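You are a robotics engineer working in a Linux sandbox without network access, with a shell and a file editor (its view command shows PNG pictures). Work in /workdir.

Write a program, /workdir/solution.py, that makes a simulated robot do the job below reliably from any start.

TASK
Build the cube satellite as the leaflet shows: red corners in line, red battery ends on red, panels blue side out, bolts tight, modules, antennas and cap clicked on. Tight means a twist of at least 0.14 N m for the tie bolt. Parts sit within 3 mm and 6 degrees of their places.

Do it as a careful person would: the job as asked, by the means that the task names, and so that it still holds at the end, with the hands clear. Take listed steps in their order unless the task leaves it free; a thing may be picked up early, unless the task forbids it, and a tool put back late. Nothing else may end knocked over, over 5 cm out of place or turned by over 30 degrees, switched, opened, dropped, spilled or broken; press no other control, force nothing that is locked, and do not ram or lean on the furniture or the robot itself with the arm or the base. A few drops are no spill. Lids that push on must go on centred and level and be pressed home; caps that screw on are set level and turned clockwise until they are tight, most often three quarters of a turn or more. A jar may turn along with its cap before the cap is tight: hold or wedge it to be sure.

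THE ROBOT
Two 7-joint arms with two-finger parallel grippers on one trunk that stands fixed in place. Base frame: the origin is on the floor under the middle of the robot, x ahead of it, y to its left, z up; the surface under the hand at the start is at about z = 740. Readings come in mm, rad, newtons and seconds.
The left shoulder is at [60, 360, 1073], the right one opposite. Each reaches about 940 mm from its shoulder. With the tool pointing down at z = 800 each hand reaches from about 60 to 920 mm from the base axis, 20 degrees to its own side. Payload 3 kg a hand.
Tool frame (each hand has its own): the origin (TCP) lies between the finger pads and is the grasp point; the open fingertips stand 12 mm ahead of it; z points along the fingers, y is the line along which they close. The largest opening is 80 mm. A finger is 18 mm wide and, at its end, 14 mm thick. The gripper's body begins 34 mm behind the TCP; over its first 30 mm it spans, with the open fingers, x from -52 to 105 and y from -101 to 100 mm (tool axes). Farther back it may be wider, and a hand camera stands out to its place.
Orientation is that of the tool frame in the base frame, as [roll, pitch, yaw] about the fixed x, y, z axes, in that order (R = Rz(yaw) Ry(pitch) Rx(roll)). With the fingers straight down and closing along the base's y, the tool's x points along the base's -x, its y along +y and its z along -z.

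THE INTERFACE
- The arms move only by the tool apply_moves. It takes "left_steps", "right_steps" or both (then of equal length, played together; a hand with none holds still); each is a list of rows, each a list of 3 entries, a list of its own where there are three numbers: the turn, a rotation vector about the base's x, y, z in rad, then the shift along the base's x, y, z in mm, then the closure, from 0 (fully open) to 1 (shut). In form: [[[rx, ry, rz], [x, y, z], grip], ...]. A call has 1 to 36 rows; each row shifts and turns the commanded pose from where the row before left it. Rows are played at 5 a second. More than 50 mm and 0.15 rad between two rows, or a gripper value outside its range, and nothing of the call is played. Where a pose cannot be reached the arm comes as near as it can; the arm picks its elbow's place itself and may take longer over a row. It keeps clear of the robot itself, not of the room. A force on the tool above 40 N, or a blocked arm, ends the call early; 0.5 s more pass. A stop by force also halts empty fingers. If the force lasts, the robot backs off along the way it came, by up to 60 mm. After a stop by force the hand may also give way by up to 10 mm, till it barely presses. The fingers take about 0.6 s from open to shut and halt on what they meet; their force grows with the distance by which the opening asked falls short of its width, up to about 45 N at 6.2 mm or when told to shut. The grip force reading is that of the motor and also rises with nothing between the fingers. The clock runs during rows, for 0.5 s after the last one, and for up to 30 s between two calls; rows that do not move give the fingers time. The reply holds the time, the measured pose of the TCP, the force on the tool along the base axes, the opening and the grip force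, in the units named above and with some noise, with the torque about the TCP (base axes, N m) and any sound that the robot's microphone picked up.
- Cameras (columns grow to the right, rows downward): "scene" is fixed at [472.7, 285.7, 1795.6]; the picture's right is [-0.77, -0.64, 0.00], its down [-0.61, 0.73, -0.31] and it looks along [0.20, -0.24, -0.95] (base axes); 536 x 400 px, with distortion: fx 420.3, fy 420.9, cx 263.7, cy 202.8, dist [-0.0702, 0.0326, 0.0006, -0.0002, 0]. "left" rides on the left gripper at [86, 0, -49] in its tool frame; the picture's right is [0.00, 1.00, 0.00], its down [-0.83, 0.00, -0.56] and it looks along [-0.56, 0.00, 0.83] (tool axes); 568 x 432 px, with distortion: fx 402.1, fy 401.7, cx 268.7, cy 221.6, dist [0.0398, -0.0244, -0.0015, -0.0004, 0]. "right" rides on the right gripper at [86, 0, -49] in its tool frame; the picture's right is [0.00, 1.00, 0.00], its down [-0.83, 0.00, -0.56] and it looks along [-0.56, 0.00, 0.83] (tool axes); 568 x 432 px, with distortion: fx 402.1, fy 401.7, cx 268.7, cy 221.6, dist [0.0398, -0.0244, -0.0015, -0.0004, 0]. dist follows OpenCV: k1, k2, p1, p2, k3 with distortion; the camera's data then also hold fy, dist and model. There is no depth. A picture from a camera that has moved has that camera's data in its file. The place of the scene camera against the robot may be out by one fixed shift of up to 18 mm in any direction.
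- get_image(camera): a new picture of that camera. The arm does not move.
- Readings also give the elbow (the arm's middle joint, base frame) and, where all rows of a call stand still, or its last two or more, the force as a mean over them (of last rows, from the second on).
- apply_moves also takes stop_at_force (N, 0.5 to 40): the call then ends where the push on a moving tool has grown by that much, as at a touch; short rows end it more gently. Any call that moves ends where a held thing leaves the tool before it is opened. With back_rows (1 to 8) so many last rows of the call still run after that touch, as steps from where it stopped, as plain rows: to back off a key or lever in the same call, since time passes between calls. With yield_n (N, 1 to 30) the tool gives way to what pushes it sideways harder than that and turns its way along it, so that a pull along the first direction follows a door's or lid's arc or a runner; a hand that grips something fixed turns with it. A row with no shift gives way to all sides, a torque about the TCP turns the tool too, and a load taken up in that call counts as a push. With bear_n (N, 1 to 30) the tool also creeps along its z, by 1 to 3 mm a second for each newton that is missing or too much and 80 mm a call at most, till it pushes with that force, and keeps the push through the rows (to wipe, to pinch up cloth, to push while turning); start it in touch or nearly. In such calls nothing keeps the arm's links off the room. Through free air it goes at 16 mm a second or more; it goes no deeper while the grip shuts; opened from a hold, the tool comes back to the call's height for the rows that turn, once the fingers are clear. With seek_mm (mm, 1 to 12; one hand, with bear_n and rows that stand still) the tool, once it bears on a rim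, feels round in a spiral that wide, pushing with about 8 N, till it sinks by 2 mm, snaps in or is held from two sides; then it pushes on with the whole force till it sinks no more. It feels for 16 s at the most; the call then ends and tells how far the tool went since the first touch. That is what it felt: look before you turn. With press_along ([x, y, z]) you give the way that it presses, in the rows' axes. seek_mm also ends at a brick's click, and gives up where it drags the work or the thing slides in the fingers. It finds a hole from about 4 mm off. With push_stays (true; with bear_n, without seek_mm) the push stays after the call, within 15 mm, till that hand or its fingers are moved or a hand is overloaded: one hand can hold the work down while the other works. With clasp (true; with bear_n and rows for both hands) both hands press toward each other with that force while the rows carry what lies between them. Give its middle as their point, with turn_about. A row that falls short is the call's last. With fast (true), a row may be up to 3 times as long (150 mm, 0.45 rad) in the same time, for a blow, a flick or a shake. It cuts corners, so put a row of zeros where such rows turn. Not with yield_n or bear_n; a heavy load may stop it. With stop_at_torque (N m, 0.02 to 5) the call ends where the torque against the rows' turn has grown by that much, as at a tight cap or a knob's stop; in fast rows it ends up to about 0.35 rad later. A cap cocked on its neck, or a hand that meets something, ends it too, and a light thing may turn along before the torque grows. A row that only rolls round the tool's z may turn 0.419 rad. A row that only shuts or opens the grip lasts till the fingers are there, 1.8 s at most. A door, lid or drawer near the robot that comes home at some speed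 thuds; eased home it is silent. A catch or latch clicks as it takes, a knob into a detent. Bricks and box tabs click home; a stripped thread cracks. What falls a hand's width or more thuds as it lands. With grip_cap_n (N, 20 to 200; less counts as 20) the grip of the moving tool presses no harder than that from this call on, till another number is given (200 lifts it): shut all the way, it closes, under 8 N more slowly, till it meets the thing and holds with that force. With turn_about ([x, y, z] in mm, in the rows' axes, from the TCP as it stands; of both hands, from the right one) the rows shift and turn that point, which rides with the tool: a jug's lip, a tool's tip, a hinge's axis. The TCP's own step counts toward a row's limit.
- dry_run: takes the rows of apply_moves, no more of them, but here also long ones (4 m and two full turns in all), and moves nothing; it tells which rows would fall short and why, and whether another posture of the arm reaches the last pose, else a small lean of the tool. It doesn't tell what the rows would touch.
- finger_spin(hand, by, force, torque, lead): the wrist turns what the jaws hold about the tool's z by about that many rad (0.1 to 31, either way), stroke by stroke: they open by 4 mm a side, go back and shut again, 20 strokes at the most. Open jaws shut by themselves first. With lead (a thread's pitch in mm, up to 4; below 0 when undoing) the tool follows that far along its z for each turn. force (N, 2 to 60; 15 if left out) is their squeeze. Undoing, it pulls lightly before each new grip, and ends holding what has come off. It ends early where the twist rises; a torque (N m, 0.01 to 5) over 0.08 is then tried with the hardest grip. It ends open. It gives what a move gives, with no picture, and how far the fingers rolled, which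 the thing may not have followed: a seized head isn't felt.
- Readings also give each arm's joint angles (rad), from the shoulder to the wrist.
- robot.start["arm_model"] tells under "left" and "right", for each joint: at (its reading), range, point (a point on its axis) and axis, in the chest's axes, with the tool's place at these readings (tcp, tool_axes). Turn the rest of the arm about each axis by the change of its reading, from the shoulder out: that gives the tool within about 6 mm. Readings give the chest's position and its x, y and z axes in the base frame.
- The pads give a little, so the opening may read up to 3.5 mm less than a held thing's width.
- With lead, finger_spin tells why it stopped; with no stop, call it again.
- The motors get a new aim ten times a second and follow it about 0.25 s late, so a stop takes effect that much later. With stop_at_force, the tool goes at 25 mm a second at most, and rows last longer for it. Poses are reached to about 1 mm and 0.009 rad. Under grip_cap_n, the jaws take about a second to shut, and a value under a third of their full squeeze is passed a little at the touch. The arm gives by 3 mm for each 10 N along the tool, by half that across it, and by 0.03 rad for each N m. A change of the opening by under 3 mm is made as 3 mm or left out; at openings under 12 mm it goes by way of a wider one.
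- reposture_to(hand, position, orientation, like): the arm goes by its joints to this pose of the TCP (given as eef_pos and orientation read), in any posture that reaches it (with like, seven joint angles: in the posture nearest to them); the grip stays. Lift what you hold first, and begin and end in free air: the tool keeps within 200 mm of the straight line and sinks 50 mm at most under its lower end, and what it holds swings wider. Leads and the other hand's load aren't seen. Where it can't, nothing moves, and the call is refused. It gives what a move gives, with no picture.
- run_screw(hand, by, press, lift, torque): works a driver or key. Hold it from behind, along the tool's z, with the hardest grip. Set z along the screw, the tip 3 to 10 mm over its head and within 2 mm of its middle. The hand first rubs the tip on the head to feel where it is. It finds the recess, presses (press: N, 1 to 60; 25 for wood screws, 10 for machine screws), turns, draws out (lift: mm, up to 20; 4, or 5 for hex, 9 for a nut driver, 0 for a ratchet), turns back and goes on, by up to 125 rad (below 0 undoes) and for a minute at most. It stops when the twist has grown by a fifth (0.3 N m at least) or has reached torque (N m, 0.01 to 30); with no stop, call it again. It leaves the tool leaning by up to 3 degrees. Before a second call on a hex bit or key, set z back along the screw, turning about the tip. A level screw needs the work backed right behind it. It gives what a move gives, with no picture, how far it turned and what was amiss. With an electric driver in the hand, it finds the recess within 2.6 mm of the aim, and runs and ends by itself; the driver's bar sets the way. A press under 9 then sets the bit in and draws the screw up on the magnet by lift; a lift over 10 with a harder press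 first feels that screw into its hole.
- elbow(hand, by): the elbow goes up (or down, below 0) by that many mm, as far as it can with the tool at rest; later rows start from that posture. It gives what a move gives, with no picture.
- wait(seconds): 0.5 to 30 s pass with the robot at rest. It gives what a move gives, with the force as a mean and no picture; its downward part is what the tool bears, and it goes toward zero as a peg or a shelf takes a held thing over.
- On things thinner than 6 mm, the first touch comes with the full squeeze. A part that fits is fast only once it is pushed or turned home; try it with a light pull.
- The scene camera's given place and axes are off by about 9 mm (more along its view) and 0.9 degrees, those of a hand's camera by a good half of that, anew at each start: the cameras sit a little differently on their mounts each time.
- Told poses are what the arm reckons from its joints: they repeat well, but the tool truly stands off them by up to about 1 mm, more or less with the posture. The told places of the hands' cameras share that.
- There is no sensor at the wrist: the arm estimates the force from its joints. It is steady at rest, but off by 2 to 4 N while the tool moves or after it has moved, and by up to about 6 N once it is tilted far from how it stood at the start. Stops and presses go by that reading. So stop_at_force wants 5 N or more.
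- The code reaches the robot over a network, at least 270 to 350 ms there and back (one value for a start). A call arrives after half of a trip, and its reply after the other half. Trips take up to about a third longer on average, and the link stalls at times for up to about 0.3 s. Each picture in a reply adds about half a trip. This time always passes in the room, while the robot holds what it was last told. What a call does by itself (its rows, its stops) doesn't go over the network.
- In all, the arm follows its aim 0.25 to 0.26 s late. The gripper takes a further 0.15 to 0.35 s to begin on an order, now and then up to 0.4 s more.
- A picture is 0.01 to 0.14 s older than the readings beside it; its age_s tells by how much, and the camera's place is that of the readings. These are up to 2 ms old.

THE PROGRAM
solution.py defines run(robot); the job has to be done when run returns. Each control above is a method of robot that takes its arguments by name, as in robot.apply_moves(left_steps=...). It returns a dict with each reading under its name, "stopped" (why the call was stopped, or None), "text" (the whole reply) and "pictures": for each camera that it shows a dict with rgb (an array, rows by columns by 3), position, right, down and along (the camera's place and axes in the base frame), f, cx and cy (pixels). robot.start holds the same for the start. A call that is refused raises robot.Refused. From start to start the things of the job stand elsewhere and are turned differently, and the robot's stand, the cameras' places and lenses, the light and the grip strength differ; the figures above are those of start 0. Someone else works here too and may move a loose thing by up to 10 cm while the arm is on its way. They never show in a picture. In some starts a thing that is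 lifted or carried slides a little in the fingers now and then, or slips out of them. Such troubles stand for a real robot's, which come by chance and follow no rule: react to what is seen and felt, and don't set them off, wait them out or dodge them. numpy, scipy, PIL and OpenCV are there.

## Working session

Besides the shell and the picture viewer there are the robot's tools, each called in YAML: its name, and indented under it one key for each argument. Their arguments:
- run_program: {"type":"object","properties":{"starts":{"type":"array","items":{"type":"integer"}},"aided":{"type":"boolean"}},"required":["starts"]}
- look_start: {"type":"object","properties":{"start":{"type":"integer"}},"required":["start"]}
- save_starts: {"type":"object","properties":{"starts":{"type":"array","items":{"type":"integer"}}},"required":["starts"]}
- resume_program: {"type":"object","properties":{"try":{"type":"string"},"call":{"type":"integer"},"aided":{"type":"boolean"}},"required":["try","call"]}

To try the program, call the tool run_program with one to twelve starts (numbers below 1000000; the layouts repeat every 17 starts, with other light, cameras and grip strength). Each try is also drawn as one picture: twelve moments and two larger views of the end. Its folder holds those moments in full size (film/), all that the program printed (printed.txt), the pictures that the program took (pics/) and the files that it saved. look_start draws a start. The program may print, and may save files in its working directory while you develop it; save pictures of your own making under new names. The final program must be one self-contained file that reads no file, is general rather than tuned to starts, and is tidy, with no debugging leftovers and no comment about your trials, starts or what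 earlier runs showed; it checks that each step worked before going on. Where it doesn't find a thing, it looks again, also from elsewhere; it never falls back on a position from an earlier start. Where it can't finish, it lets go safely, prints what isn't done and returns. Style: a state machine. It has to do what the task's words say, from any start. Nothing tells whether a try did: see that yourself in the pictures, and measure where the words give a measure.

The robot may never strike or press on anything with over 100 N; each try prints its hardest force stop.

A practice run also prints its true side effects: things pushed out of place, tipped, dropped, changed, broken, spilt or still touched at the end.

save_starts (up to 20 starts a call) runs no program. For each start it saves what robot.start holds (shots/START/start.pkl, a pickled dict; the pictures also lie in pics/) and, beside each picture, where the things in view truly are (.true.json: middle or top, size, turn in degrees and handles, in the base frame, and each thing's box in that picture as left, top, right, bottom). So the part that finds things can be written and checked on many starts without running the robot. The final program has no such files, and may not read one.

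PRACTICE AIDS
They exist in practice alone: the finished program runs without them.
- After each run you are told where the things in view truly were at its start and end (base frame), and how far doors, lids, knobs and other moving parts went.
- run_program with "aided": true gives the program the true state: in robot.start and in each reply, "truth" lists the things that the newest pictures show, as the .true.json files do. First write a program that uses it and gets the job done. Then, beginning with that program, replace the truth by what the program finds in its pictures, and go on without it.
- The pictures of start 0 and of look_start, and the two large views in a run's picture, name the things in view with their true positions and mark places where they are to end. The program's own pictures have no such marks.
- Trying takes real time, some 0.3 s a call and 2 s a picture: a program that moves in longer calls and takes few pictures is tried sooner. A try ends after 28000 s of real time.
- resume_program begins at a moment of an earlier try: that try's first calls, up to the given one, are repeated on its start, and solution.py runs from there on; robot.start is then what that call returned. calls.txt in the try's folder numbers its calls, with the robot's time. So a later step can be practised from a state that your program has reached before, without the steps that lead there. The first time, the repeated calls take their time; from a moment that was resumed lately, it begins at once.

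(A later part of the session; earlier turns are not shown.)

View /workdir/pics/s0.png

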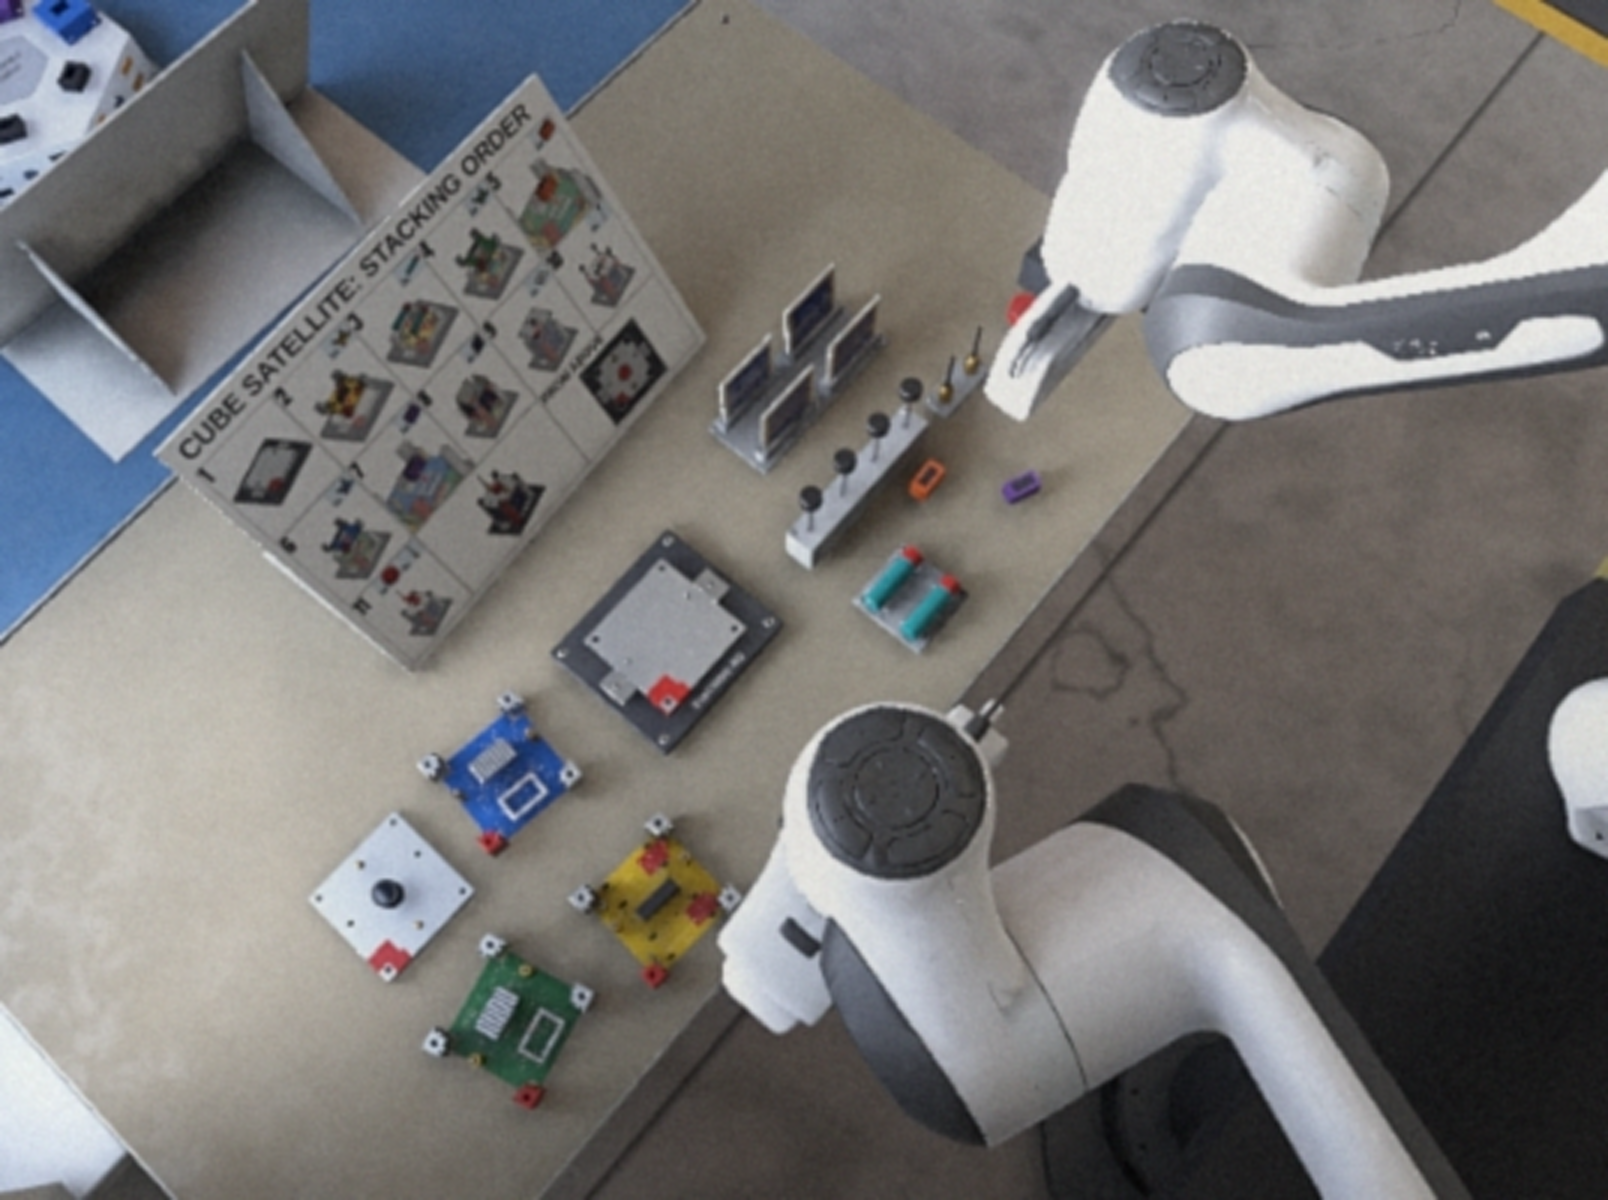

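View /workdir/pics/m0.png

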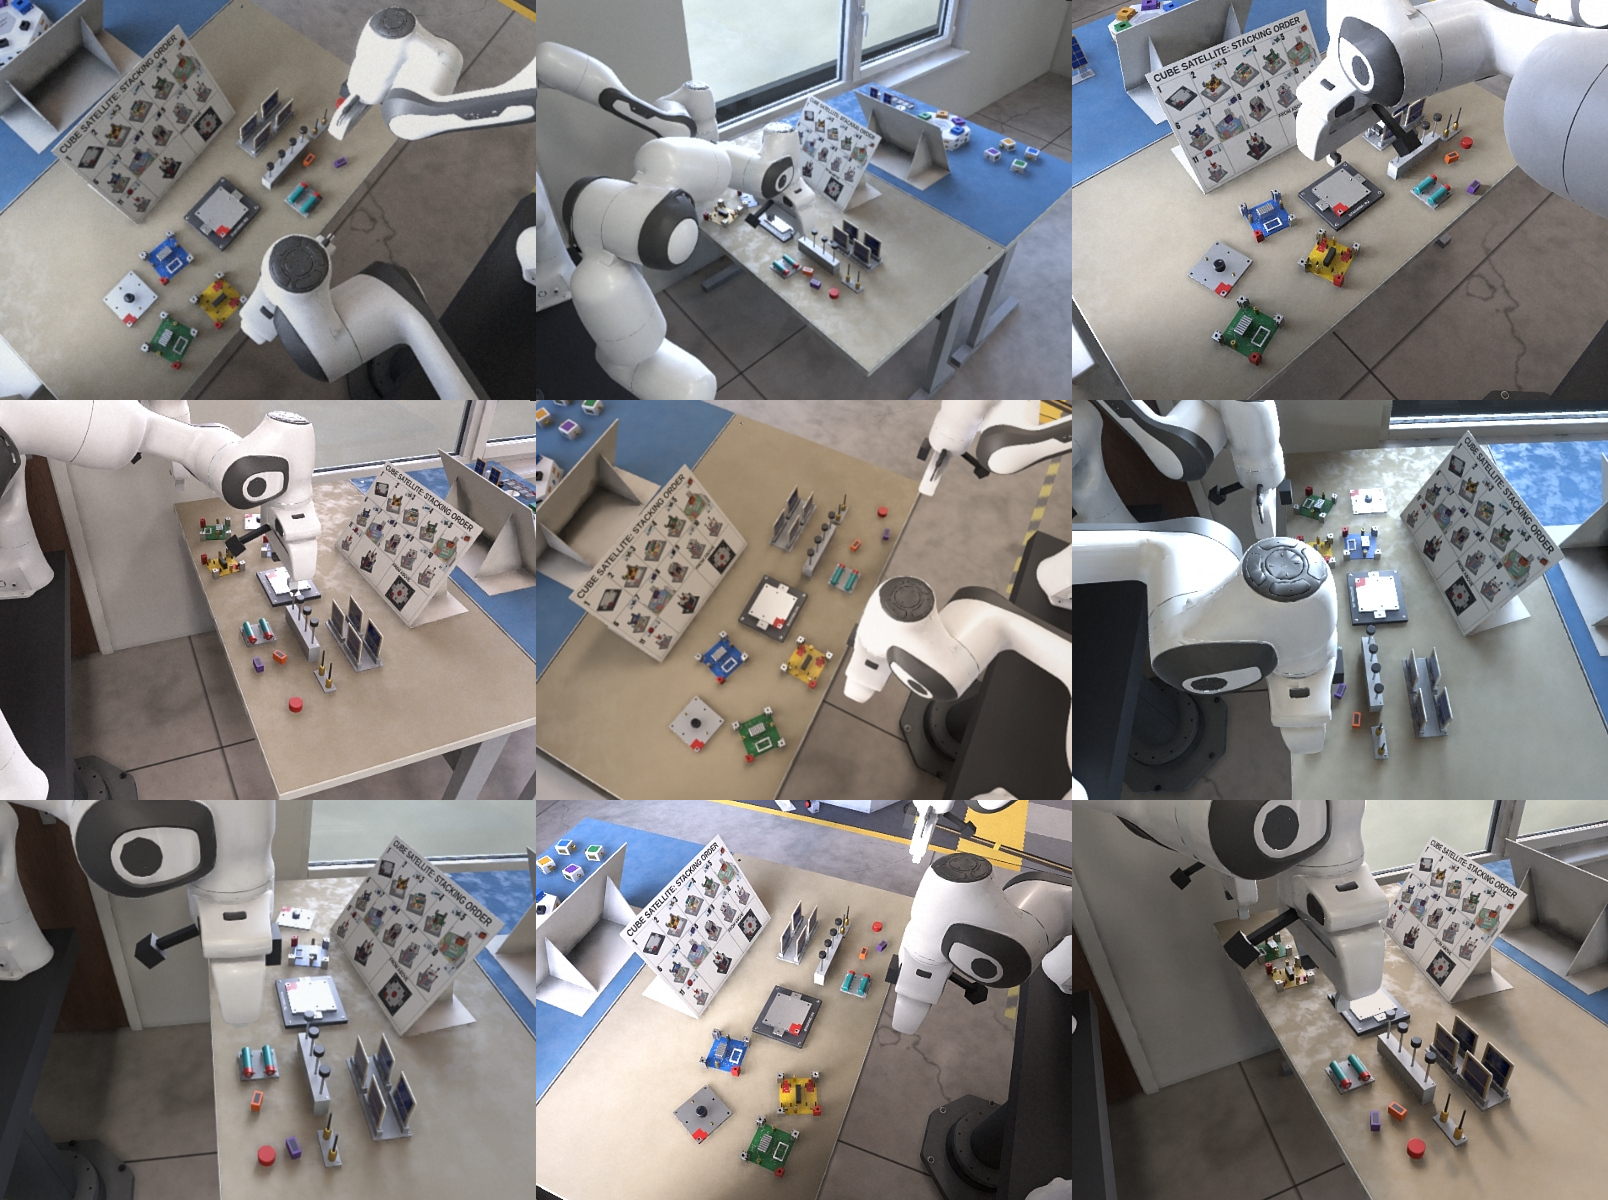

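View /workdir/pics/m1.png

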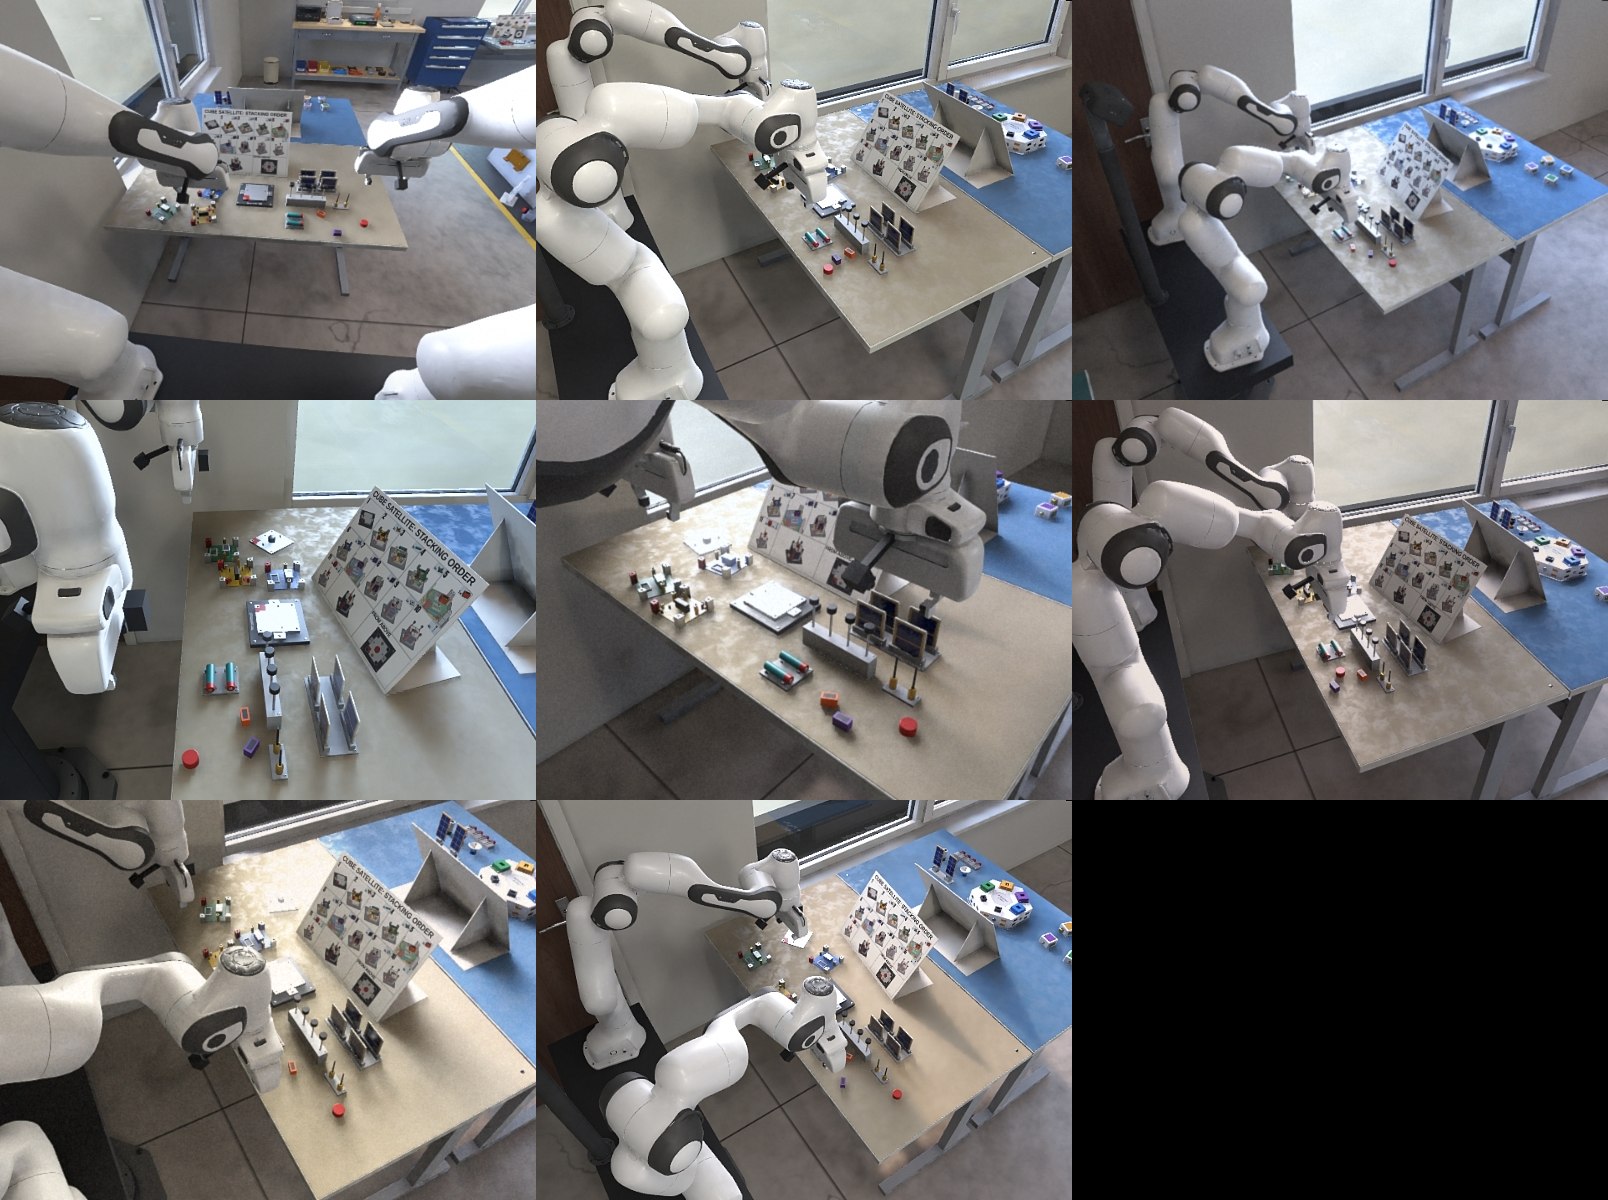

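```bash
cd /workdir; python3 -c "
import json,pickle,collections
T=collections.defaultdict(list)
for i in range(17):
    seen={}
    for c in ['scene','left','right']:
        d=json.load(open(f'shots/{i}/pics/000_{c}.true.json'))
        for k in d:
            if k not in('time_s','things'): print('extra',k,d[k])
        for t in d['things']:
            seen[(t['name'],tuple(t['centre']))]=t
    for (n,c),t in seen.items(): T[n].append((i,c,t['yaw'],t['size'],t.get('tilt'),[k for k in t if k not in ('name','centre','size','yaw','tilt','foot_top_z','box')]))
for n,l in T.items():
    print(n)
    for x in l: print('   ',x)
" | cut -c1-150 | awk 'NR<=400' > /tmp/t.txt; grep -v '^ ' /tmp/t.txt; awk '/^solar panel/{c=0;p=1} /^tie bolt/{c=0;p=1} /^[a-z]/{if($0!~/solar|tie/)p=0} {c++; if(!p||c<30)print}' /tmp/t.txt
```

```text
yellow battery deck
green computer deck
blue radio deck
top plate
battery cell
solar panel
orange plug in module
purple plug in module
tie bolt
yellow battery deck
    (0, (623.0, 272.0, 757.0), -95.0, [100.0, 100.0, 33.0], 0, [])
    (1, (636.0, 279.0, 757.0), -73.0, [100.0, 100.0, 33.0], 0, [])
    (2, (657.0, 238.0, 757.0), -68.0, [100.0, 100.0, 33.0], 0, [])
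    (3, (619.0, 250.0, 757.0), -80.0, [100.0, 100.0, 33.0], 0, [])
    (4, (618.0, 199.0, 757.0), -93.0, [100.0, 100.0, 33.0], 0, [])
    (5, (623.0, 253.0, 757.0), -91.0, [100.0, 100.0, 33.0], 0, [])
    (6, (648.0, 261.0, 757.0), -115.0, [100.0, 100.0, 33.0], 0, [])
    (7, (660.0, 298.0, 757.0), -66.0, [100.0, 100.0, 33.0], 0, [])
    (8, (651.0, 302.0, 757.0), -92.0, [100.0, 100.0, 33.0], 0, [])
    (9, (631.0, 300.0, 757.0), -75.0, [100.0, 100.0, 33.0], 0, [])
    (10, (656.0, 300.0, 757.0), -74.0, [100.0, 100.0, 33.0], 0, [])
    (11, (675.0, 286.0, 757.0), -100.0, [100.0, 100.0, 33.0], 0, [])
    (12, (681.0, 301.0, 757.0), -88.0, [100.0, 100.0, 33.0], 0, [])
    (13, (620.0, 245.0, 757.0), -87.0, [100.0, 100.0, 33.0], 0, [])
    (14, (666.0, 258.0, 757.0), -85.0, [100.0, 100.0, 33.0], 0, [])
    (15, (647.0, 252.0, 757.0), -91.0, [100.0, 100.0, 33.0], 0, [])
    (16, (621.0, 214.0, 757.0), -89.0, [100.0, 100.0, 33.0], 0, [])
green computer deck
    (0, (648.0, 419.0, 757.0), -77.0, [100.0, 100.0, 33.0], 0, [])
    (1, (681.0, 480.0, 757.0), -121.0, [100.0, 100.0, 33.0], 0, [])
    (2, (641.0, 462.0, 757.0), -70.0, [100.0, 100.0, 33.0], 0, [])
    (3, (643.0, 448.0, 757.0), -103.0, [100.0, 100.0, 33.0], 0, [])
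    (4, (642.0, 414.0, 757.0), -129.0, [100.0, 100.0, 33.0], 0, [])
    (5, (632.0, 434.0, 757.0), -118.0, [100.0, 100.0, 33.0], 0, [])
    (6, (645.0, 460.0, 757.0), -102.0, [100.0, 100.0, 33.0], 0, [])
    (7, (673.0, 433.0, 757.0), -91.0, [100.0, 100.0, 33.0], 0, [])
    (8, (646.0, 447.0, 757.0), -88.0, [100.0, 100.0, 33.0], 0, [])
    (9, (635.0, 472.0, 757.0), -116.0, [100.0, 100.0, 33.0], 0, [])
    (10, (682.0, 449.0, 757.0), -98.0, [100.0, 100.0, 33.0], 0, [])
    (11, (671.0, 440.0, 757.0), -110.0, [100.0, 100.0, 33.0], 0, [])
    (12, (642.0, 420.0, 757.0), -91.0, [100.0, 100.0, 33.0], 0, [])
    (13, (636.0, 376.0, 757.0), -107.0, [100.0, 100.0, 33.0], 0, [])
    (14, (631.0, 471.0, 757.0), -106.0, [100.0, 100.0, 33.0], 0, [])
    (15, (712.0, 467.0, 757.0), -114.0, [100.0, 100.0, 33.0], 0, [])
    (16, (645.0, 437.0, 757.0), -90.0, [100.0, 100.0, 33.0], 0, [])
blue radio deck
    (0, (795.0, 279.0, 757.0), -98.0, [100.0, 100.0, 33.0], 0, [])
    (1, (779.0, 287.0, 757.0), -112.0, [100.0, 100.0, 33.0], 0, [])
    (2, (835.0, 269.0, 757.0), -102.0, [100.0, 100.0, 33.0], 0, [])
    (3, (807.0, 290.0, 757.0), -111.0, [100.0, 100.0, 33.0], 0, [])
    (4, (822.0, 287.0, 757.0), -108.0, [100.0, 100.0, 33.0], 0, [])
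    (5, (750.0, 274.0, 757.0), -92.0, [100.0, 100.0, 33.0], 0, [])
    (6, (804.0, 275.0, 757.0), -105.0, [100.0, 100.0, 33.0], 0, [])
    (7, (871.0, 262.0, 757.0), -83.0, [100.0, 100.0, 33.0], 0, [])
    (8, (789.0, 280.0, 757.0), -81.0, [100.0, 100.0, 33.0], 0, [])
    (9, (775.0, 294.0, 757.0), -108.0, [100.0, 100.0, 33.0], 0, [])
    (10, (872.0, 267.0, 757.0), -78.0, [100.0, 100.0, 33.0], 0, [])
    (11, (882.0, 250.0, 757.0), -93.0, [100.0, 100.0, 33.0], 0, [])
    (12, (812.0, 276.0, 757.0), -90.0, [100.0, 100.0, 33.0], 0, [])
    (13, (817.0, 328.0, 757.0), -83.0, [100.0, 100.0, 33.0], 0, [])
    (14, (819.0, 249.0, 757.0), -99.0, [100.0, 100.0, 33.0], 0, [])
    (15, (772.0, 287.0, 757.0), -90.0, [100.0, 100.0, 33.0], 0, [])
    (16, (877.0, 263.0, 757.0), -79.0, [100.0, 100.0, 33.0], 0, [])
top plate
    (0, (797.0, 415.0, 751.0), -91.0, [100.0, 100.0, 22.0], 0, [])
    (1, (837.0, 447.0, 751.0), -87.0, [100.0, 100.0, 22.0], 0, [])
    (2, (798.0, 426.0, 751.0), -73.0, [100.0, 100.0, 22.0], 0, [])
    (3, (801.0, 467.0, 751.0), -106.0, [100.0, 100.0, 22.0], 0, [])
    (4, (797.0, 463.0, 751.0), -102.0, [100.0, 100.0, 22.0], 0, [])
    (5, (792.0, 446.0, 751.0), -89.0, [100.0, 100.0, 22.0], 0, [])
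    (6, (802.0, 457.0, 751.0), -112.0, [100.0, 100.0, 22.0], 0, [])
    (7, (852.0, 421.0, 751.0), -113.0, [100.0, 100.0, 22.0], 0, [])
    (8, (844.0, 417.0, 751.0), -109.0, [100.0, 100.0, 22.0], 0, [])
    (9, (863.0, 459.0, 751.0), -88.0, [100.0, 100.0, 22.0], 0, [])
    (10, (822.0, 429.0, 751.0), -117.0, [100.0, 100.0, 22.0], 0, [])
    (11, (825.0, 467.0, 751.0), -63.0, [100.0, 100.0, 22.0], 0, [])
    (12, (799.0, 472.0, 751.0), -52.0, [100.0, 100.0, 22.0], 0, [])
    (13, (860.0, 460.0, 751.0), -100.0, [100.0, 100.0, 22.0], 0, [])
    (14, (801.0, 480.0, 751.0), -55.0, [100.0, 100.0, 22.0], 0, [])
    (15, (935.0, 419.0, 751.0), -106.0, [100.0, 100.0, 22.0], 0, [])
    (16, (855.0, 443.0, 751.0), -58.0, [100.0, 100.0, 22.0], 0, [])
battery cell
    (0, (609.0, -70.0, 755.0), -90.0, [65.0, 18.0, 18.0], 0, [])
    (0, (651.0, -70.0, 755.0), -90.0, [65.0, 18.0, 18.0], 0, [])
    (1, (609.0, -70.0, 755.0), -90.0, [65.0, 18.0, 18.0], 0, [])
    (1, (651.0, -70.0, 755.0), -90.0, [65.0, 18.0, 18.0], 0, [])
    (2, (609.0, -70.0, 755.0), -90.0, [65.0, 18.0, 18.0], 0, [])
    (2, (651.0, -70.0, 755.0), -90.0, [65.0, 18.0, 18.0], 0, [])
    (3, (609.0, -70.0, 755.0), -90.0, [65.0, 18.0, 18.0], 0, [])
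    (3, (651.0, -69.0, 755.0), -92.0, [65.0, 18.0, 18.0], 0, [])
    (4, (609.0, -70.0, 755.0), -90.0, [65.0, 18.0, 18.0], 0, [])
    (4, (651.0, -70.0, 755.0), -90.0, [65.0, 18.0, 18.0], 0, [])
    (5, (609.0, -70.0, 755.0), -90.0, [65.0, 18.0, 18.0], 0, [])
    (5, (651.0, -70.0, 755.0), -90.0, [65.0, 18.0, 18.0], 0, [])
    (6, (609.0, -70.0, 755.0), -90.0, [65.0, 18.0, 18.0], 0, [])
    (6, (651.0, -70.0, 755.0), -90.0, [65.0, 18.0, 18.0], 0, [])
    (7, (609.0, -70.0, 755.0), -90.0, [65.0, 18.0, 18.0], 0, [])
    (7, (652.0, -66.0, 755.0), -90.0, [65.0, 18.0, 18.0], 0, [])
    (8, (609.0, -70.0, 755.0), -90.0, [65.0, 18.0, 18.0], 0, [])
    (8, (651.0, -70.0, 755.0), -90.0, [65.0, 18.0, 18.0], 0, [])
    (9, (609.0, -70.0, 755.0), -90.0, [65.0, 18.0, 18.0], 0, [])
    (9, (651.0, -70.0, 755.0), -90.0, [65.0, 18.0, 18.0], 0, [])
    (10, (609.0, -70.0, 755.0), -90.0, [65.0, 18.0, 18.0], 0, [])
    (10, (651.0, -69.0, 755.0), -88.0, [65.0, 18.0, 18.0], 0, [])
    (11, (609.0, -70.0, 755.0), -90.0, [65.0, 18.0, 18.0], 0, [])
    (11, (651.0, -70.0, 755.0), -90.0, [65.0, 18.0, 18.0], 0, [])
    (12, (609.0, -70.0, 755.0), -90.0, [65.0, 18.0, 18.0], 0, [])
    (12, (651.0, -70.0, 755.0), -90.0, [65.0, 18.0, 18.0], 0, [])
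    (13, (609.0, -70.0, 755.0), -90.0, [65.0, 18.0, 18.0], 0, [])
    (13, (651.0, -70.0, 755.0), -90.0, [65.0, 18.0, 18.0], 0, [])
    (14, (609.0, -70.0, 755.0), -90.0, [65.0, 18.0, 18.0], 0, [])
    (14, (651.0, -70.0, 755.0), -90.0, [65.0, 18.0, 18.0], 0, [])
    (15, (609.0, -70.0, 755.0), -90.0, [65.0, 18.0, 18.0], 0, [])
    (15, (651.0, -70.0, 755.0), -90.0, [65.0, 18.0, 18.0], 0, [])
    (16, (609.0, -70.0, 755.0), -90.0, [65.0, 18.0, 18.0], 0, [])
    (16, (651.0, -70.0, 755.0), -90.0, [65.0, 18.0, 18.0], 0, [])
solar panel
    (0, (820.0, -124.0, 785.0), -90.0, [71.0, 2.0, 83.0], 2, [])
    (0, (820.0, -216.0, 785.0), -90.0, [71.0, 2.0, 83.0], 2, [])
    (0, (868.0, -124.0, 785.0), -90.0, [71.0, 2.0, 83.0], 2, [])
    (0, (870.0, -216.0, 785.0), -90.0, [71.0, 2.0, 83.0], 2, [])
    (1, (820.0, -124.0, 785.0), -90.0, [71.0, 2.0, 83.0], 2, [])
    (1, (820.0, -216.0, 785.0), -90.0, [71.0, 2.0, 83.0], 2, [])
    (1, (868.0, -124.0, 785.0), -90.0, [71.0, 2.0, 83.0], 2, [])
    (1, (870.0, -216.0, 785.0), -90.0, [71.0, 2.0, 83.0], 2, [])
    (2, (820.0, -124.0, 785.0), -90.0, [71.0, 2.0, 83.0], 2, [])
    (2, (820.0, -216.0, 785.0), -90.0, [71.0, 2.0, 83.0], 2, [])
    (2, (868.0, -124.0, 785.0), -90.0, [71.0, 2.0, 83.0], 2, [])
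    (2, (870.0, -216.0, 785.0), -90.0, [71.0, 2.0, 83.0], 2, [])
    (3, (820.0, -124.0, 785.0), -90.0, [71.0, 2.0, 83.0], 2, [])
    (3, (820.0, -216.0, 785.0), -90.0, [71.0, 2.0, 83.0], 2, [])
    (3, (868.0, -124.0, 785.0), -90.0, [71.0, 2.0, 83.0], 2, [])
    (3, (870.0, -216.0, 785.0), -90.0, [71.0, 2.0, 83.0], 2, [])
    (4, (820.0, -124.0, 785.0), -90.0, [71.0, 2.0, 83.0], 2, [])
    (4, (820.0, -216.0, 785.0), -90.0, [71.0, 2.0, 83.0], 2, [])
    (4, (868.0, -124.0, 785.0), -90.0, [71.0, 2.0, 83.0], 2, [])
    (4, (870.0, -216.0, 785.0), -90.0, [71.0, 2.0, 83.0], 2, [])
    (5, (820.0, -124.0, 785.0), -90.0, [71.0, 2.0, 83.0], 2, [])
    (5, (820.0, -216.0, 785.0), -90.0, [71.0, 2.0, 83.0], 2, [])
    (5, (868.0, -124.0, 785.0), -90.0, [71.0, 2.0, 83.0], 2, [])
    (5, (870.0, -216.0, 785.0), -90.0, [71.0, 2.0, 83.0], 2, [])
    (6, (820.0, -124.0, 785.0), -90.0, [71.0, 2.0, 83.0], 2, [])
    (6, (820.0, -216.0, 785.0), -90.0, [71.0, 2.0, 83.0], 2, [])
    (6, (868.0, -124.0, 785.0), -90.0, [71.0, 2.0, 83.0], 2, [])
    (6, (870.0, -216.0, 785.0), -90.0, [71.0, 2.0, 83.0], 2, [])
orange plug in module
    (0, (688.0, -165.0, 750.0), -87.0, [30.0, 16.0, 21.0], 0, [])
    (1, (663.0, -137.0, 750.0), -62.0, [30.0, 16.0, 21.0], 0, [])
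    (2, (666.0, -190.0, 750.0), -108.0, [30.0, 16.0, 21.0], 0, [])
    (3, (654.0, -171.0, 750.0), -62.0, [30.0, 16.0, 21.0], 0, [])
    (4, (644.0, -181.0, 750.0), -102.0, [30.0, 16.0, 21.0], 0, [])
    (5, (685.0, -216.0, 750.0), -101.0, [30.0, 16.0, 21.0], 0, [])
    (6, (618.0, -161.0, 750.0), -110.0, [30.0, 16.0, 21.0], 0, [])
    (7, (644.0, -183.0, 750.0), -90.0, [30.0, 16.0, 21.0], 0, [])
    (8, (663.0, -194.0, 750.0), -70.0, [30.0, 16.0, 21.0], 0, [])
    (9, (670.0, -178.0, 750.0), -120.0, [30.0, 16.0, 21.0], 0, [])
    (10, (682.0, -180.0, 750.0), -76.0, [30.0, 16.0, 21.0], 0, [])
    (11, (617.0, -170.0, 750.0), -113.0, [30.0, 16.0, 21.0], 0, [])
    (12, (676.0, -170.0, 750.0), -86.0, [30.0, 16.0, 21.0], 0, [])
    (13, (623.0, -183.0, 750.0), -58.0, [30.0, 16.0, 21.0], 0, [])
    (14, (677.0, -211.0, 750.0), -80.0, [30.0, 16.0, 21.0], 0, [])
    (15, (650.0, -180.0, 750.0), -107.0, [30.0, 16.0, 21.0], 0, [])
    (16, (678.0, -148.0, 750.0), -65.0, [30.0, 16.0, 21.0], 0, [])
purple plug in module
    (0, (618.0, -215.0, 750.0), -113.0, [30.0, 16.0, 21.0], 0, [])
    (1, (643.0, -191.0, 750.0), -75.0, [30.0, 16.0, 21.0], 0, [])
    (2, (568.0, -153.0, 750.0), -85.0, [30.0, 16.0, 21.0], 0, [])
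    (3, (598.0, -179.0, 750.0), -87.0, [30.0, 16.0, 21.0], 0, [])
    (4, (577.0, -258.0, 750.0), -77.0, [30.0, 16.0, 21.0], 0, [])
    (5, (656.0, -147.0, 750.0), -118.0, [30.0, 16.0, 21.0], 0, [])
    (6, (668.0, -262.0, 750.0), -78.0, [30.0, 16.0, 21.0], 0, [])
    (7, (600.0, -231.0, 750.0), -111.0, [30.0, 16.0, 21.0], 0, [])
    (8, (616.0, -194.0, 750.0), -118.0, [30.0, 16.0, 21.0], 0, [])
    (9, (577.0, -233.0, 750.0), -90.0, [30.0, 16.0, 21.0], 0, [])
    (10, (632.0, -183.0, 750.0), -90.0, [30.0, 16.0, 21.0], 0, [])
    (11, (660.0, -239.0, 750.0), -127.0, [30.0, 16.0, 21.0], 0, [])
    (12, (684.0, -237.0, 750.0), -126.0, [30.0, 16.0, 21.0], 0, [])
    (13, (598.0, -232.0, 750.0), -84.0, [30.0, 16.0, 21.0], 0, [])
    (14, (581.0, -225.0, 750.0), -78.0, [30.0, 16.0, 21.0], 0, [])
    (15, (613.0, -146.0, 750.0), -94.0, [30.0, 16.0, 21.0], 0, [])
    (16, (605.0, -220.0, 750.0), -128.0, [30.0, 16.0, 21.0], 0, [])
tie bolt
    (0, (730.0, -50.0, 800.0), -90.0, [20.0, 20.0, 112.0], 1, [])
    (0, (730.0, -94.0, 800.0), -90.0, [20.0, 20.0, 112.0], 1, [])
    (0, (730.0, -138.0, 800.0), -90.0, [20.0, 20.0, 112.0], 1, [])
    (0, (730.0, -182.0, 800.0), -90.0, [20.0, 20.0, 112.0], 1, [])
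    (1, (730.0, -50.0, 800.0), -90.0, [20.0, 20.0, 112.0], 1, [])
    (1, (730.0, -94.0, 800.0), -90.0, [20.0, 20.0, 112.0], 1, [])
    (1, (730.0, -138.0, 800.0), -90.0, [20.0, 20.0, 112.0], 1, [])
    (1, (730.0, -182.0, 800.0), -90.0, [20.0, 20.0, 112.0], 1, [])
    (2, (730.0, -50.0, 800.0), -90.0, [20.0, 20.0, 112.0], 1, [])
    (2, (730.0, -94.0, 800.0), -90.0, [20.0, 20.0, 112.0], 1, [])
    (2, (730.0, -138.0, 800.0), -90.0, [20.0, 20.0, 112.0], 1, [])
    (2, (730.0, -182.0, 800.0), -90.0, [20.0, 20.0, 112.0], 1, [])
    (3, (730.0, -50.0, 800.0), -90.0, [20.0, 20.0, 112.0], 1, [])
    (3, (730.0, -94.0, 800.0), -90.0, [20.0, 20.0, 112.0], 1, [])
    (3, (730.0, -138.0, 800.0), -90.0, [20.0, 20.0, 112.0], 1, [])
    (3, (730.0, -182.0, 800.0), -90.0, [20.0, 20.0, 112.0], 1, [])
    (4, (730.0, -50.0, 800.0), -90.0, [20.0, 20.0, 112.0], 1, [])
    (4, (730.0, -94.0, 800.0), -90.0, [20.0, 20.0, 112.0], 1, [])
    (4, (730.0, -138.0, 800.0), -90.0, [20.0, 20.0, 112.0], 1, [])
    (4, (730.0, -182.0, 800.0), -90.0, [20.0, 20.0, 112.0], 1, [])
    (5, (730.0, -50.0, 800.0), -90.0, [20.0, 20.0, 112.0], 1, [])
    (5, (730.0, -94.0, 800.0), -90.0, [20.0, 20.0, 112.0], 1, [])
    (5, (730.0, -138.0, 800.0), -90.0, [20.0, 20.0, 112.0], 1, [])
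    (5, (730.0, -182.0, 800.0), -90.0, [20.0, 20.0, 112.0], 1, [])
    (6, (730.0, -50.0, 800.0), -90.0, [20.0, 20.0, 112.0], 1, [])
    (6, (730.0, -94.0, 800.0), -90.0, [20.0, 20.0, 112.0], 1, [])
    (6, (730.0, -138.0, 800.0), -90.0, [20.0, 20.0, 112.0], 1, [])
    (6, (730.0, -182.0, 800.0), -90.0, [20.0, 20.0, 112.0], 1, [])
```

```bash
cd /workdir; mkdir -p dev; cat > dev/cam.py <<'EOF'
import numpy as np, cv2, json, pickle
def load(path):
    d=json.load(open(path.replace('.png','.json')))
    for k in ('position','right','down','along','dist'): d[k]=np.array(d[k],float)
    d['rgb']=cv2.imread(path)[:,:,::-1].copy()
    return d
def K(p): return np.array([[p['f'],0,p['cx']],[0,p['fy'],p['cy']],[0,0,1.]])
def Rm(p): return np.array([p['right'],p['down'],p['along']])
def ray(p,uv):
    uv=np.array(uv,float).reshape(-1,1,2)
    n=cv2.undistortPoints(uv,K(p),np.array(p['dist'],float)).reshape(-1,2)
    d=np.c_[n,np.ones(len(n))]@Rm(p)
    return d/np.linalg.norm(d,axis=1)[:,None]
def onz(p,uv,z):
    d=ray(p,uv); return p['position']+d*((z-p['position'][2])/d[:,2])[:,None]
def proj(p,X):
    X=np.array(X,float); sh=X.shape[:-1]
    c=(X.reshape(-1,3)-p['position'])@Rm(p).T
    x=c[:,0]/c[:,2]; y=c[:,1]/c[:,2]; k1,k2,p1,p2,k3=p['dist']; r=x*x+y*y
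    g=1+k1*r+k2*r*r+k3*r**3
    u=x*g+2*p1*x*y+p2*(r+2*x*x); v=y*g+p1*(r+2*y*y)+2*p2*x*y
    return np.stack([p['f']*u+p['cx'],p['fy']*v+p['cy']],-1).reshape(*sh,2)
def tri(obs):
    A=np.zeros((3,3)); b=np.zeros(3)
    for p,uv in obs:
        d=ray(p,uv)[0]; M=np.eye(3)-np.outer(d,d); A+=M; b+=M@p['position']
    return np.linalg.solve(A,b)
def ortho(p,c,z,half,res,yaw=0):
    """top view: image up = +x, image left = +y"""
    n=int(2*half/res); a=(np.arange(n)-(n-1)/2)*res
    U,V=np.meshgrid(a,a); dx=-V; dy=-U
    cs,sn=np.cos(yaw),np.sin(yaw)
    X=np.stack([c[0]+cs*dx-sn*dy,c[1]+sn*dx+cs*dy,np.full_like(U,z)],-1)
    uv=proj(p,X).astype(np.float32)
    return cv2.remap(p['rgb'],uv[...,0],uv[...,1],cv2.INTER_CUBIC)
def save(path,rgb): cv2.imwrite(path,np.ascontiguousarray(rgb[:,:,::-1]))
EOF
cd dev; python3 -c "
from cam import *
p=load('../shots/0/pics/000_scene.png')
print(onz(p,np.array([[415,668],[705,338]])/3,742))
print(onz(p,np.array([[668,530],[785,622],[667,752],[552,655]])/3,750))
for z in (950,1000,1030):print(onz(p,np.array([[533,75],[155,455]])/3,z))
"
```

```text
[[ 909.51794387  275.04764024  742.        ]
 [ 929.8455502  -131.11216162  742.        ]]
[[823.42081398  39.02526415 750.        ]
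 [688.29224525  37.51873016 750.        ]
 [690.47952878 189.08753823 750.        ]
 [823.13595024 189.90199738 750.        ]]
[[1114.83357921 -144.29118421  950.        ]
 [1091.90505272  288.29321085  950.        ]]
[[1076.86446975 -118.86597228 1000.        ]
 [1055.29169814  288.13987529 1000.        ]]
[[1054.08300407 -103.61084512 1030.        ]
 [1033.32368539  288.04787396 1030.        ]]
```

```bash
cd /workdir; cat > dev/base.py <<'EOF'
import numpy as np, cv2, pickle
from scipy.spatial.transform import Rotation as Rot

def rot(v): return Rot.from_rotvec(v).as_matrix()
DOWN = np.diag([-1.0, 1.0, -1.0])
def down(yaw=0.0, pitch=0.0, roll=0.0):
    """yaw about z (deg); pitch>0 swings the fingers toward the camera side"""
    return rot([0, 0, np.radians(yaw)]) @ rot([np.radians(roll),0,0]) @ rot([0, np.radians(pitch), 0]) @ DOWN
CAM = np.array([86.0, 0, -49])
ALONG = np.array([-0.5624, 0, 0.8269])
class Arm:
    def __init__(s, robot, name):
        s.robot, s.name = robot, name
        s.read(robot.start); s.cp, s.cR = s.p.copy(), s.R.copy(); s.grip = 0.0
    def read(s, r):
        s.r = r
        s.p = np.array(r[s.name + '_eef_pos'], float)
        s.R = Rot.from_euler('xyz', r[s.name + '_orientation']).as_matrix()
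    def show(s, tag=''):
        r = s.r; n = s.name
        print(tag, n, 't', r['time'], 'p', r[n+'_eef_pos'], 'o', r[n+'_orientation'], 'F', r[n+'_contact_force'], 'T', r[n+'_ft_torque'], 'gap', r[n+'_finger_gap'], 'gf', r[n+'_gripper_force'], 'stop', r['stopped'], 'q', r[n+'_joint angles'])
    def rows(s, p, R, grip, step=40.0, turn=0.14, p0=None, R0=None):
        p0 = s.p if p0 is None else p0; R0 = s.R if R0 is None else R0
        d = np.array(p, float) - p0; w = Rot.from_matrix(R @ R0.T).as_rotvec()
        n = int(max(1, np.ceil(np.linalg.norm(d) / step), np.ceil(np.linalg.norm(w) / turn)))
        return [[(w / n).tolist(), (d / n).tolist(), grip]] * n
    def play(s, rows, **kw):
        for i in range(0, len(rows), 36):
            r = s.robot.apply_moves(**{s.name + '_steps': rows[i:i+36]}, **kw)
            s.read(r)
            if r['stopped']: break
        return r
    def go(s, p, R=None, grip=None, step=40.0, hold=0, **kw):
        if grip is not None: s.grip = grip
        R = s.R if R is None else R
        rows = s.rows(p, R, s.grip, step) + [[[0,0,0],[0,0,0],s.grip]]*hold
        return s.play(rows, **kw)
    def look(s, target, dist, R):
        p = np.array(target, float) - R @ (CAM + ALONG * dist)
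        s.go(p, R, hold=1)
        s.show('look')
        return s.robot.get_image(camera=s.name)
EOF
cat > dev/e1.py <<'EOF'
def run(robot):
    L, R = Arm(robot, 'left'), Arm(robot, 'right')
    r = L.go([520, 180, 1060], down(0, -10))
    print(r['text']); print(r.keys(), r['pictures'].keys())
    for y, z in [(80, 870)]:
        L.look([985, y, z], 380, down(0, -28))
    for y, z in [(200, 930), (80, 930), (-20, 930), (-20, 830), (80, 830), (200, 830)]:
        L.look([985+(z-870)*0.5, y, z], 220, down(0, -25))
    L.go([600, 200, 1000], down(0,0))
    for t in [(756,114,750),(623,272,750),(648,419,750),(797,415,750),(795,279,750)]:
        L.look(t, 200, down(0, 25))
        L.look(t, 190, down(0, 0))
    L.go([600, 300, 1050], down(0,0))
    for t in [(630,-70,750),(650,-190,750),(730,-270,760),(730,-116,800),(845,-170,800)]:
        R.look(t, 230, down(0, 25))
        R.look(t, 230, down(0, 0))
EOF
cat dev/base.py dev/e1.py > solution.py
```

```text
(no output)
```

run_program:
  starts: [0]
  aided: true

```text
start 0: the program ran to its end; ended at 75 s after 57 calls; force stops 0; side effects: none; picture: runs/003_start0/film.png
truly, at the start (base frame, mm): yellow battery deck middle [623.0, 272.0, 757.0], turned -95.0 degrees; green computer deck middle [648.0, 419.0, 757.0], turned -77.0 degrees; blue radio deck middle [795.0, 279.0, 757.0], turned -98.0 degrees; top plate middle [797.0, 415.0, 751.0], turned -91.0 degrees; battery cell middle [609.0, -70.0, 755.0], turned -90.0 degrees; battery cell middle [651.0, -70.0, 755.0], turned -90.0 degrees; solar panel middle [820.0, -124.0, 785.0], turned -90.0 degrees; solar panel middle [820.0, -216.0, 785.0], turned -90.0 degrees; solar panel middle [868.0, -124.0, 785.0], turned -90.0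 degrees; solar panel middle [870.0, -216.0, 785.0], turned -90.0 degrees; orange plug in module middle [688.0, -165.0, 750.0], turned -87.0 degrees; purple plug in module middle [618.0, -215.0, 750.0], turned -113.0 degrees; tie bolt middle [730.0, -50.0, 800.0], turned -90.0 degrees; tie bolt middle [730.0, -94.0, 800.0], turned -90.0 degrees; tie bolt middle [730.0, -138.0, 800.0], turned -90.0 degrees; tie bolt middle [730.0, -182.0, 800.0], turned -90.0 degrees
truly, at the end (base frame, mm): green computer deck middle [648.0, 419.0, 757.0], turned -77.0 degrees; blue radio deck middle [795.0, 279.0, 757.0], turned -98.0 degrees; top plate middle [797.0, 415.0, 751.0], turned -91.0 degrees; battery cell middle [609.0, -70.0, 755.0], turned -90.0 degrees; battery cell middle [651.0, -70.0, 755.0], turned -90.0 degrees; solar panel middle [820.0, -124.0, 785.0], turned -90.0 degrees; solar panel middle [820.0, -216.0, 785.0], turned -90.0 degrees; solar panel middle [868.0, -124.0, 785.0], turned -90.0 degrees; solar panel middle [870.0, -216.0, 785.0], turned -90.0 degrees; orange plug in module middle [688.0, -165.0, 750.0], turned -87.0 degrees; purple plug in module middle [618.0, -215.0, 750.0], turned -113.0 degrees; tie bolt middle [730.0, -50.0, 800.0], turned -90.0 degrees; tie bolt middle [730.0, -94.0, 800.0], turned -90.0 degrees; tie bolt middle [730.0, -138.0, 800.0], turned -90.0 degrees; tie bolt middle [730.0, -182.0, 800.0], turned -90.0 degrees; whip antenna middle [730.0, -245.0, 783.0], turned -90.0 degrees
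] gap 79.9 gf 0.0 stop None q [-0.044, 1.285, -0.091, 0.483, 0.058, 1.731, -0.08]
look left t 42.3 p [775.6, 415.4, 858.6] o [3.138, -0.005, 3.135] F [0.6, 1.1, -1.0] T [0.17, 0.16, 0.04] gap 79.9 gf 0.0 stop None q [0.0, 0.775, -0.096, 1.475, 0.08, 0.901, -0.126]
look left t 44.8 p [803.4, 325.0, 863.3] o [-3.141, -0.286, -3.142] F [-0.2, -0.3, 0.0] T [0.15, 0.05, 0.0] gap 79.9 gf 0.1 stop None q [0.054, 1.36, -0.054, 0.353, 0.065, 1.716, 0.035]
look left t 47.5 p [774.3, 279.0, 857.9] o [3.14, 0.0, -3.138] F [0.4, 0.1, 0.5] T [0.16, 0.11, -0.02] gap 79.9 gf 0.0 stop None q [0.222, 0.78, -0.136, 1.471, 0.12, 0.899, 0.052]
look right t 52.4 p [650.8, -69.4, 896.3] o [3.141, -0.44, 3.14] F [-1.4, -4.2, 2.9] T [0.63, -0.22, -0.13] gap 79.9 gf 0.1 stop None q [0.293, 0.798, 0.162, 1.299, 0.065, 1.456, 0.412]
look right t 54.7 p [586.1, -70.0, 891.7] o [3.138, 0.005, -3.141] F [1.2, -2.2, 2.5] T [0.5, 0.16, 0.11] gap 79.9 gf 0.0 stop None q [0.384, 0.394, 0.122, 2.032, -0.072, 0.714, 0.552]
look right t 57.0 p [670.8, -190.7, 895.5] o [-3.14, -0.44, 3.14] F [-0.1, -3.6, 2.0] T [0.42, -0.02, -0.1] gap 79.9 gf 0.0 stop None q [0.168, 0.723, 0.096, 1.417, 0.042, 1.431, 0.239]
look right t 59.4 p [606.8, -189.4, 891.1] o [-3.14, 0.0, -3.138] F [0.8, -4.0, 1.4] T [0.52, 0.0, 0.25] gap 79.9 gf 0.0 stop None q [0.225, 0.33, 0.079, 2.136, -0.044, 0.677, 0.328]
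look right t 62.0 p [749.8, -269.9, 905.7] o [3.14, -0.432, 3.14] F [-0.1, -2.6, 1.2] T [0.46, -0.11, -0.08] gap 79.9 gf 0.1 stop None q [0.091, 1.007, 0.047, 0.881, 0.014, 1.682, 0.124]
look right t 64.5 p [686.8, -269.7, 902.3] o [-3.138, -0.003, 3.138] F [0.3, -2.3, 2.3] T [0.33, 0.15, -0.07] gap 79.9 gf 0.1 stop None q [0.112, 0.461, 0.033, 1.887, -0.024, 0.798, 0.162]
look right t 67.1 p [743.4, -131.4, 940.8] o [3.14, -0.391, -3.141] F [-1.7, -3.3, 2.8] T [0.46, -0.14, -0.03] gap 79.9 gf 0.2 stop None q [0.257, 1.183, 0.112, 0.478, 0.017, 1.855, 0.319]
look right t 69.6 p [686.6, -116.7, 941.2] o [-3.142, -0.002, -3.141] F [0.8, -2.3, 2.4] T [0.4, 0.27, 0.03] gap 79.9 gf 0.2 stop None q [0.293, 0.511, 0.089, 1.693, -0.052, 0.942, 0.401]
look right t 72.1 p [781.5, -145.0, 944.9] o [-3.141, -0.227, -3.14] F [0.5, -3.5, 3.7] T [0.49, -0.04, -0.05] gap 79.9 gf 0.0 stop None q [0.244, 1.115, 0.082, 0.599, -0.01, 1.648, 0.286]
look right t 74.2 p [802.0, -169.5, 940.7] o [3.141, -0.004, -3.138] F [0.2, 0.1, 1.4] T [0.2, 0.21, -0.09] gap 79.9 gf 0.1 stop None q [0.215, 0.855, 0.058, 1.108, -0.045, 1.183, 0.267]
```

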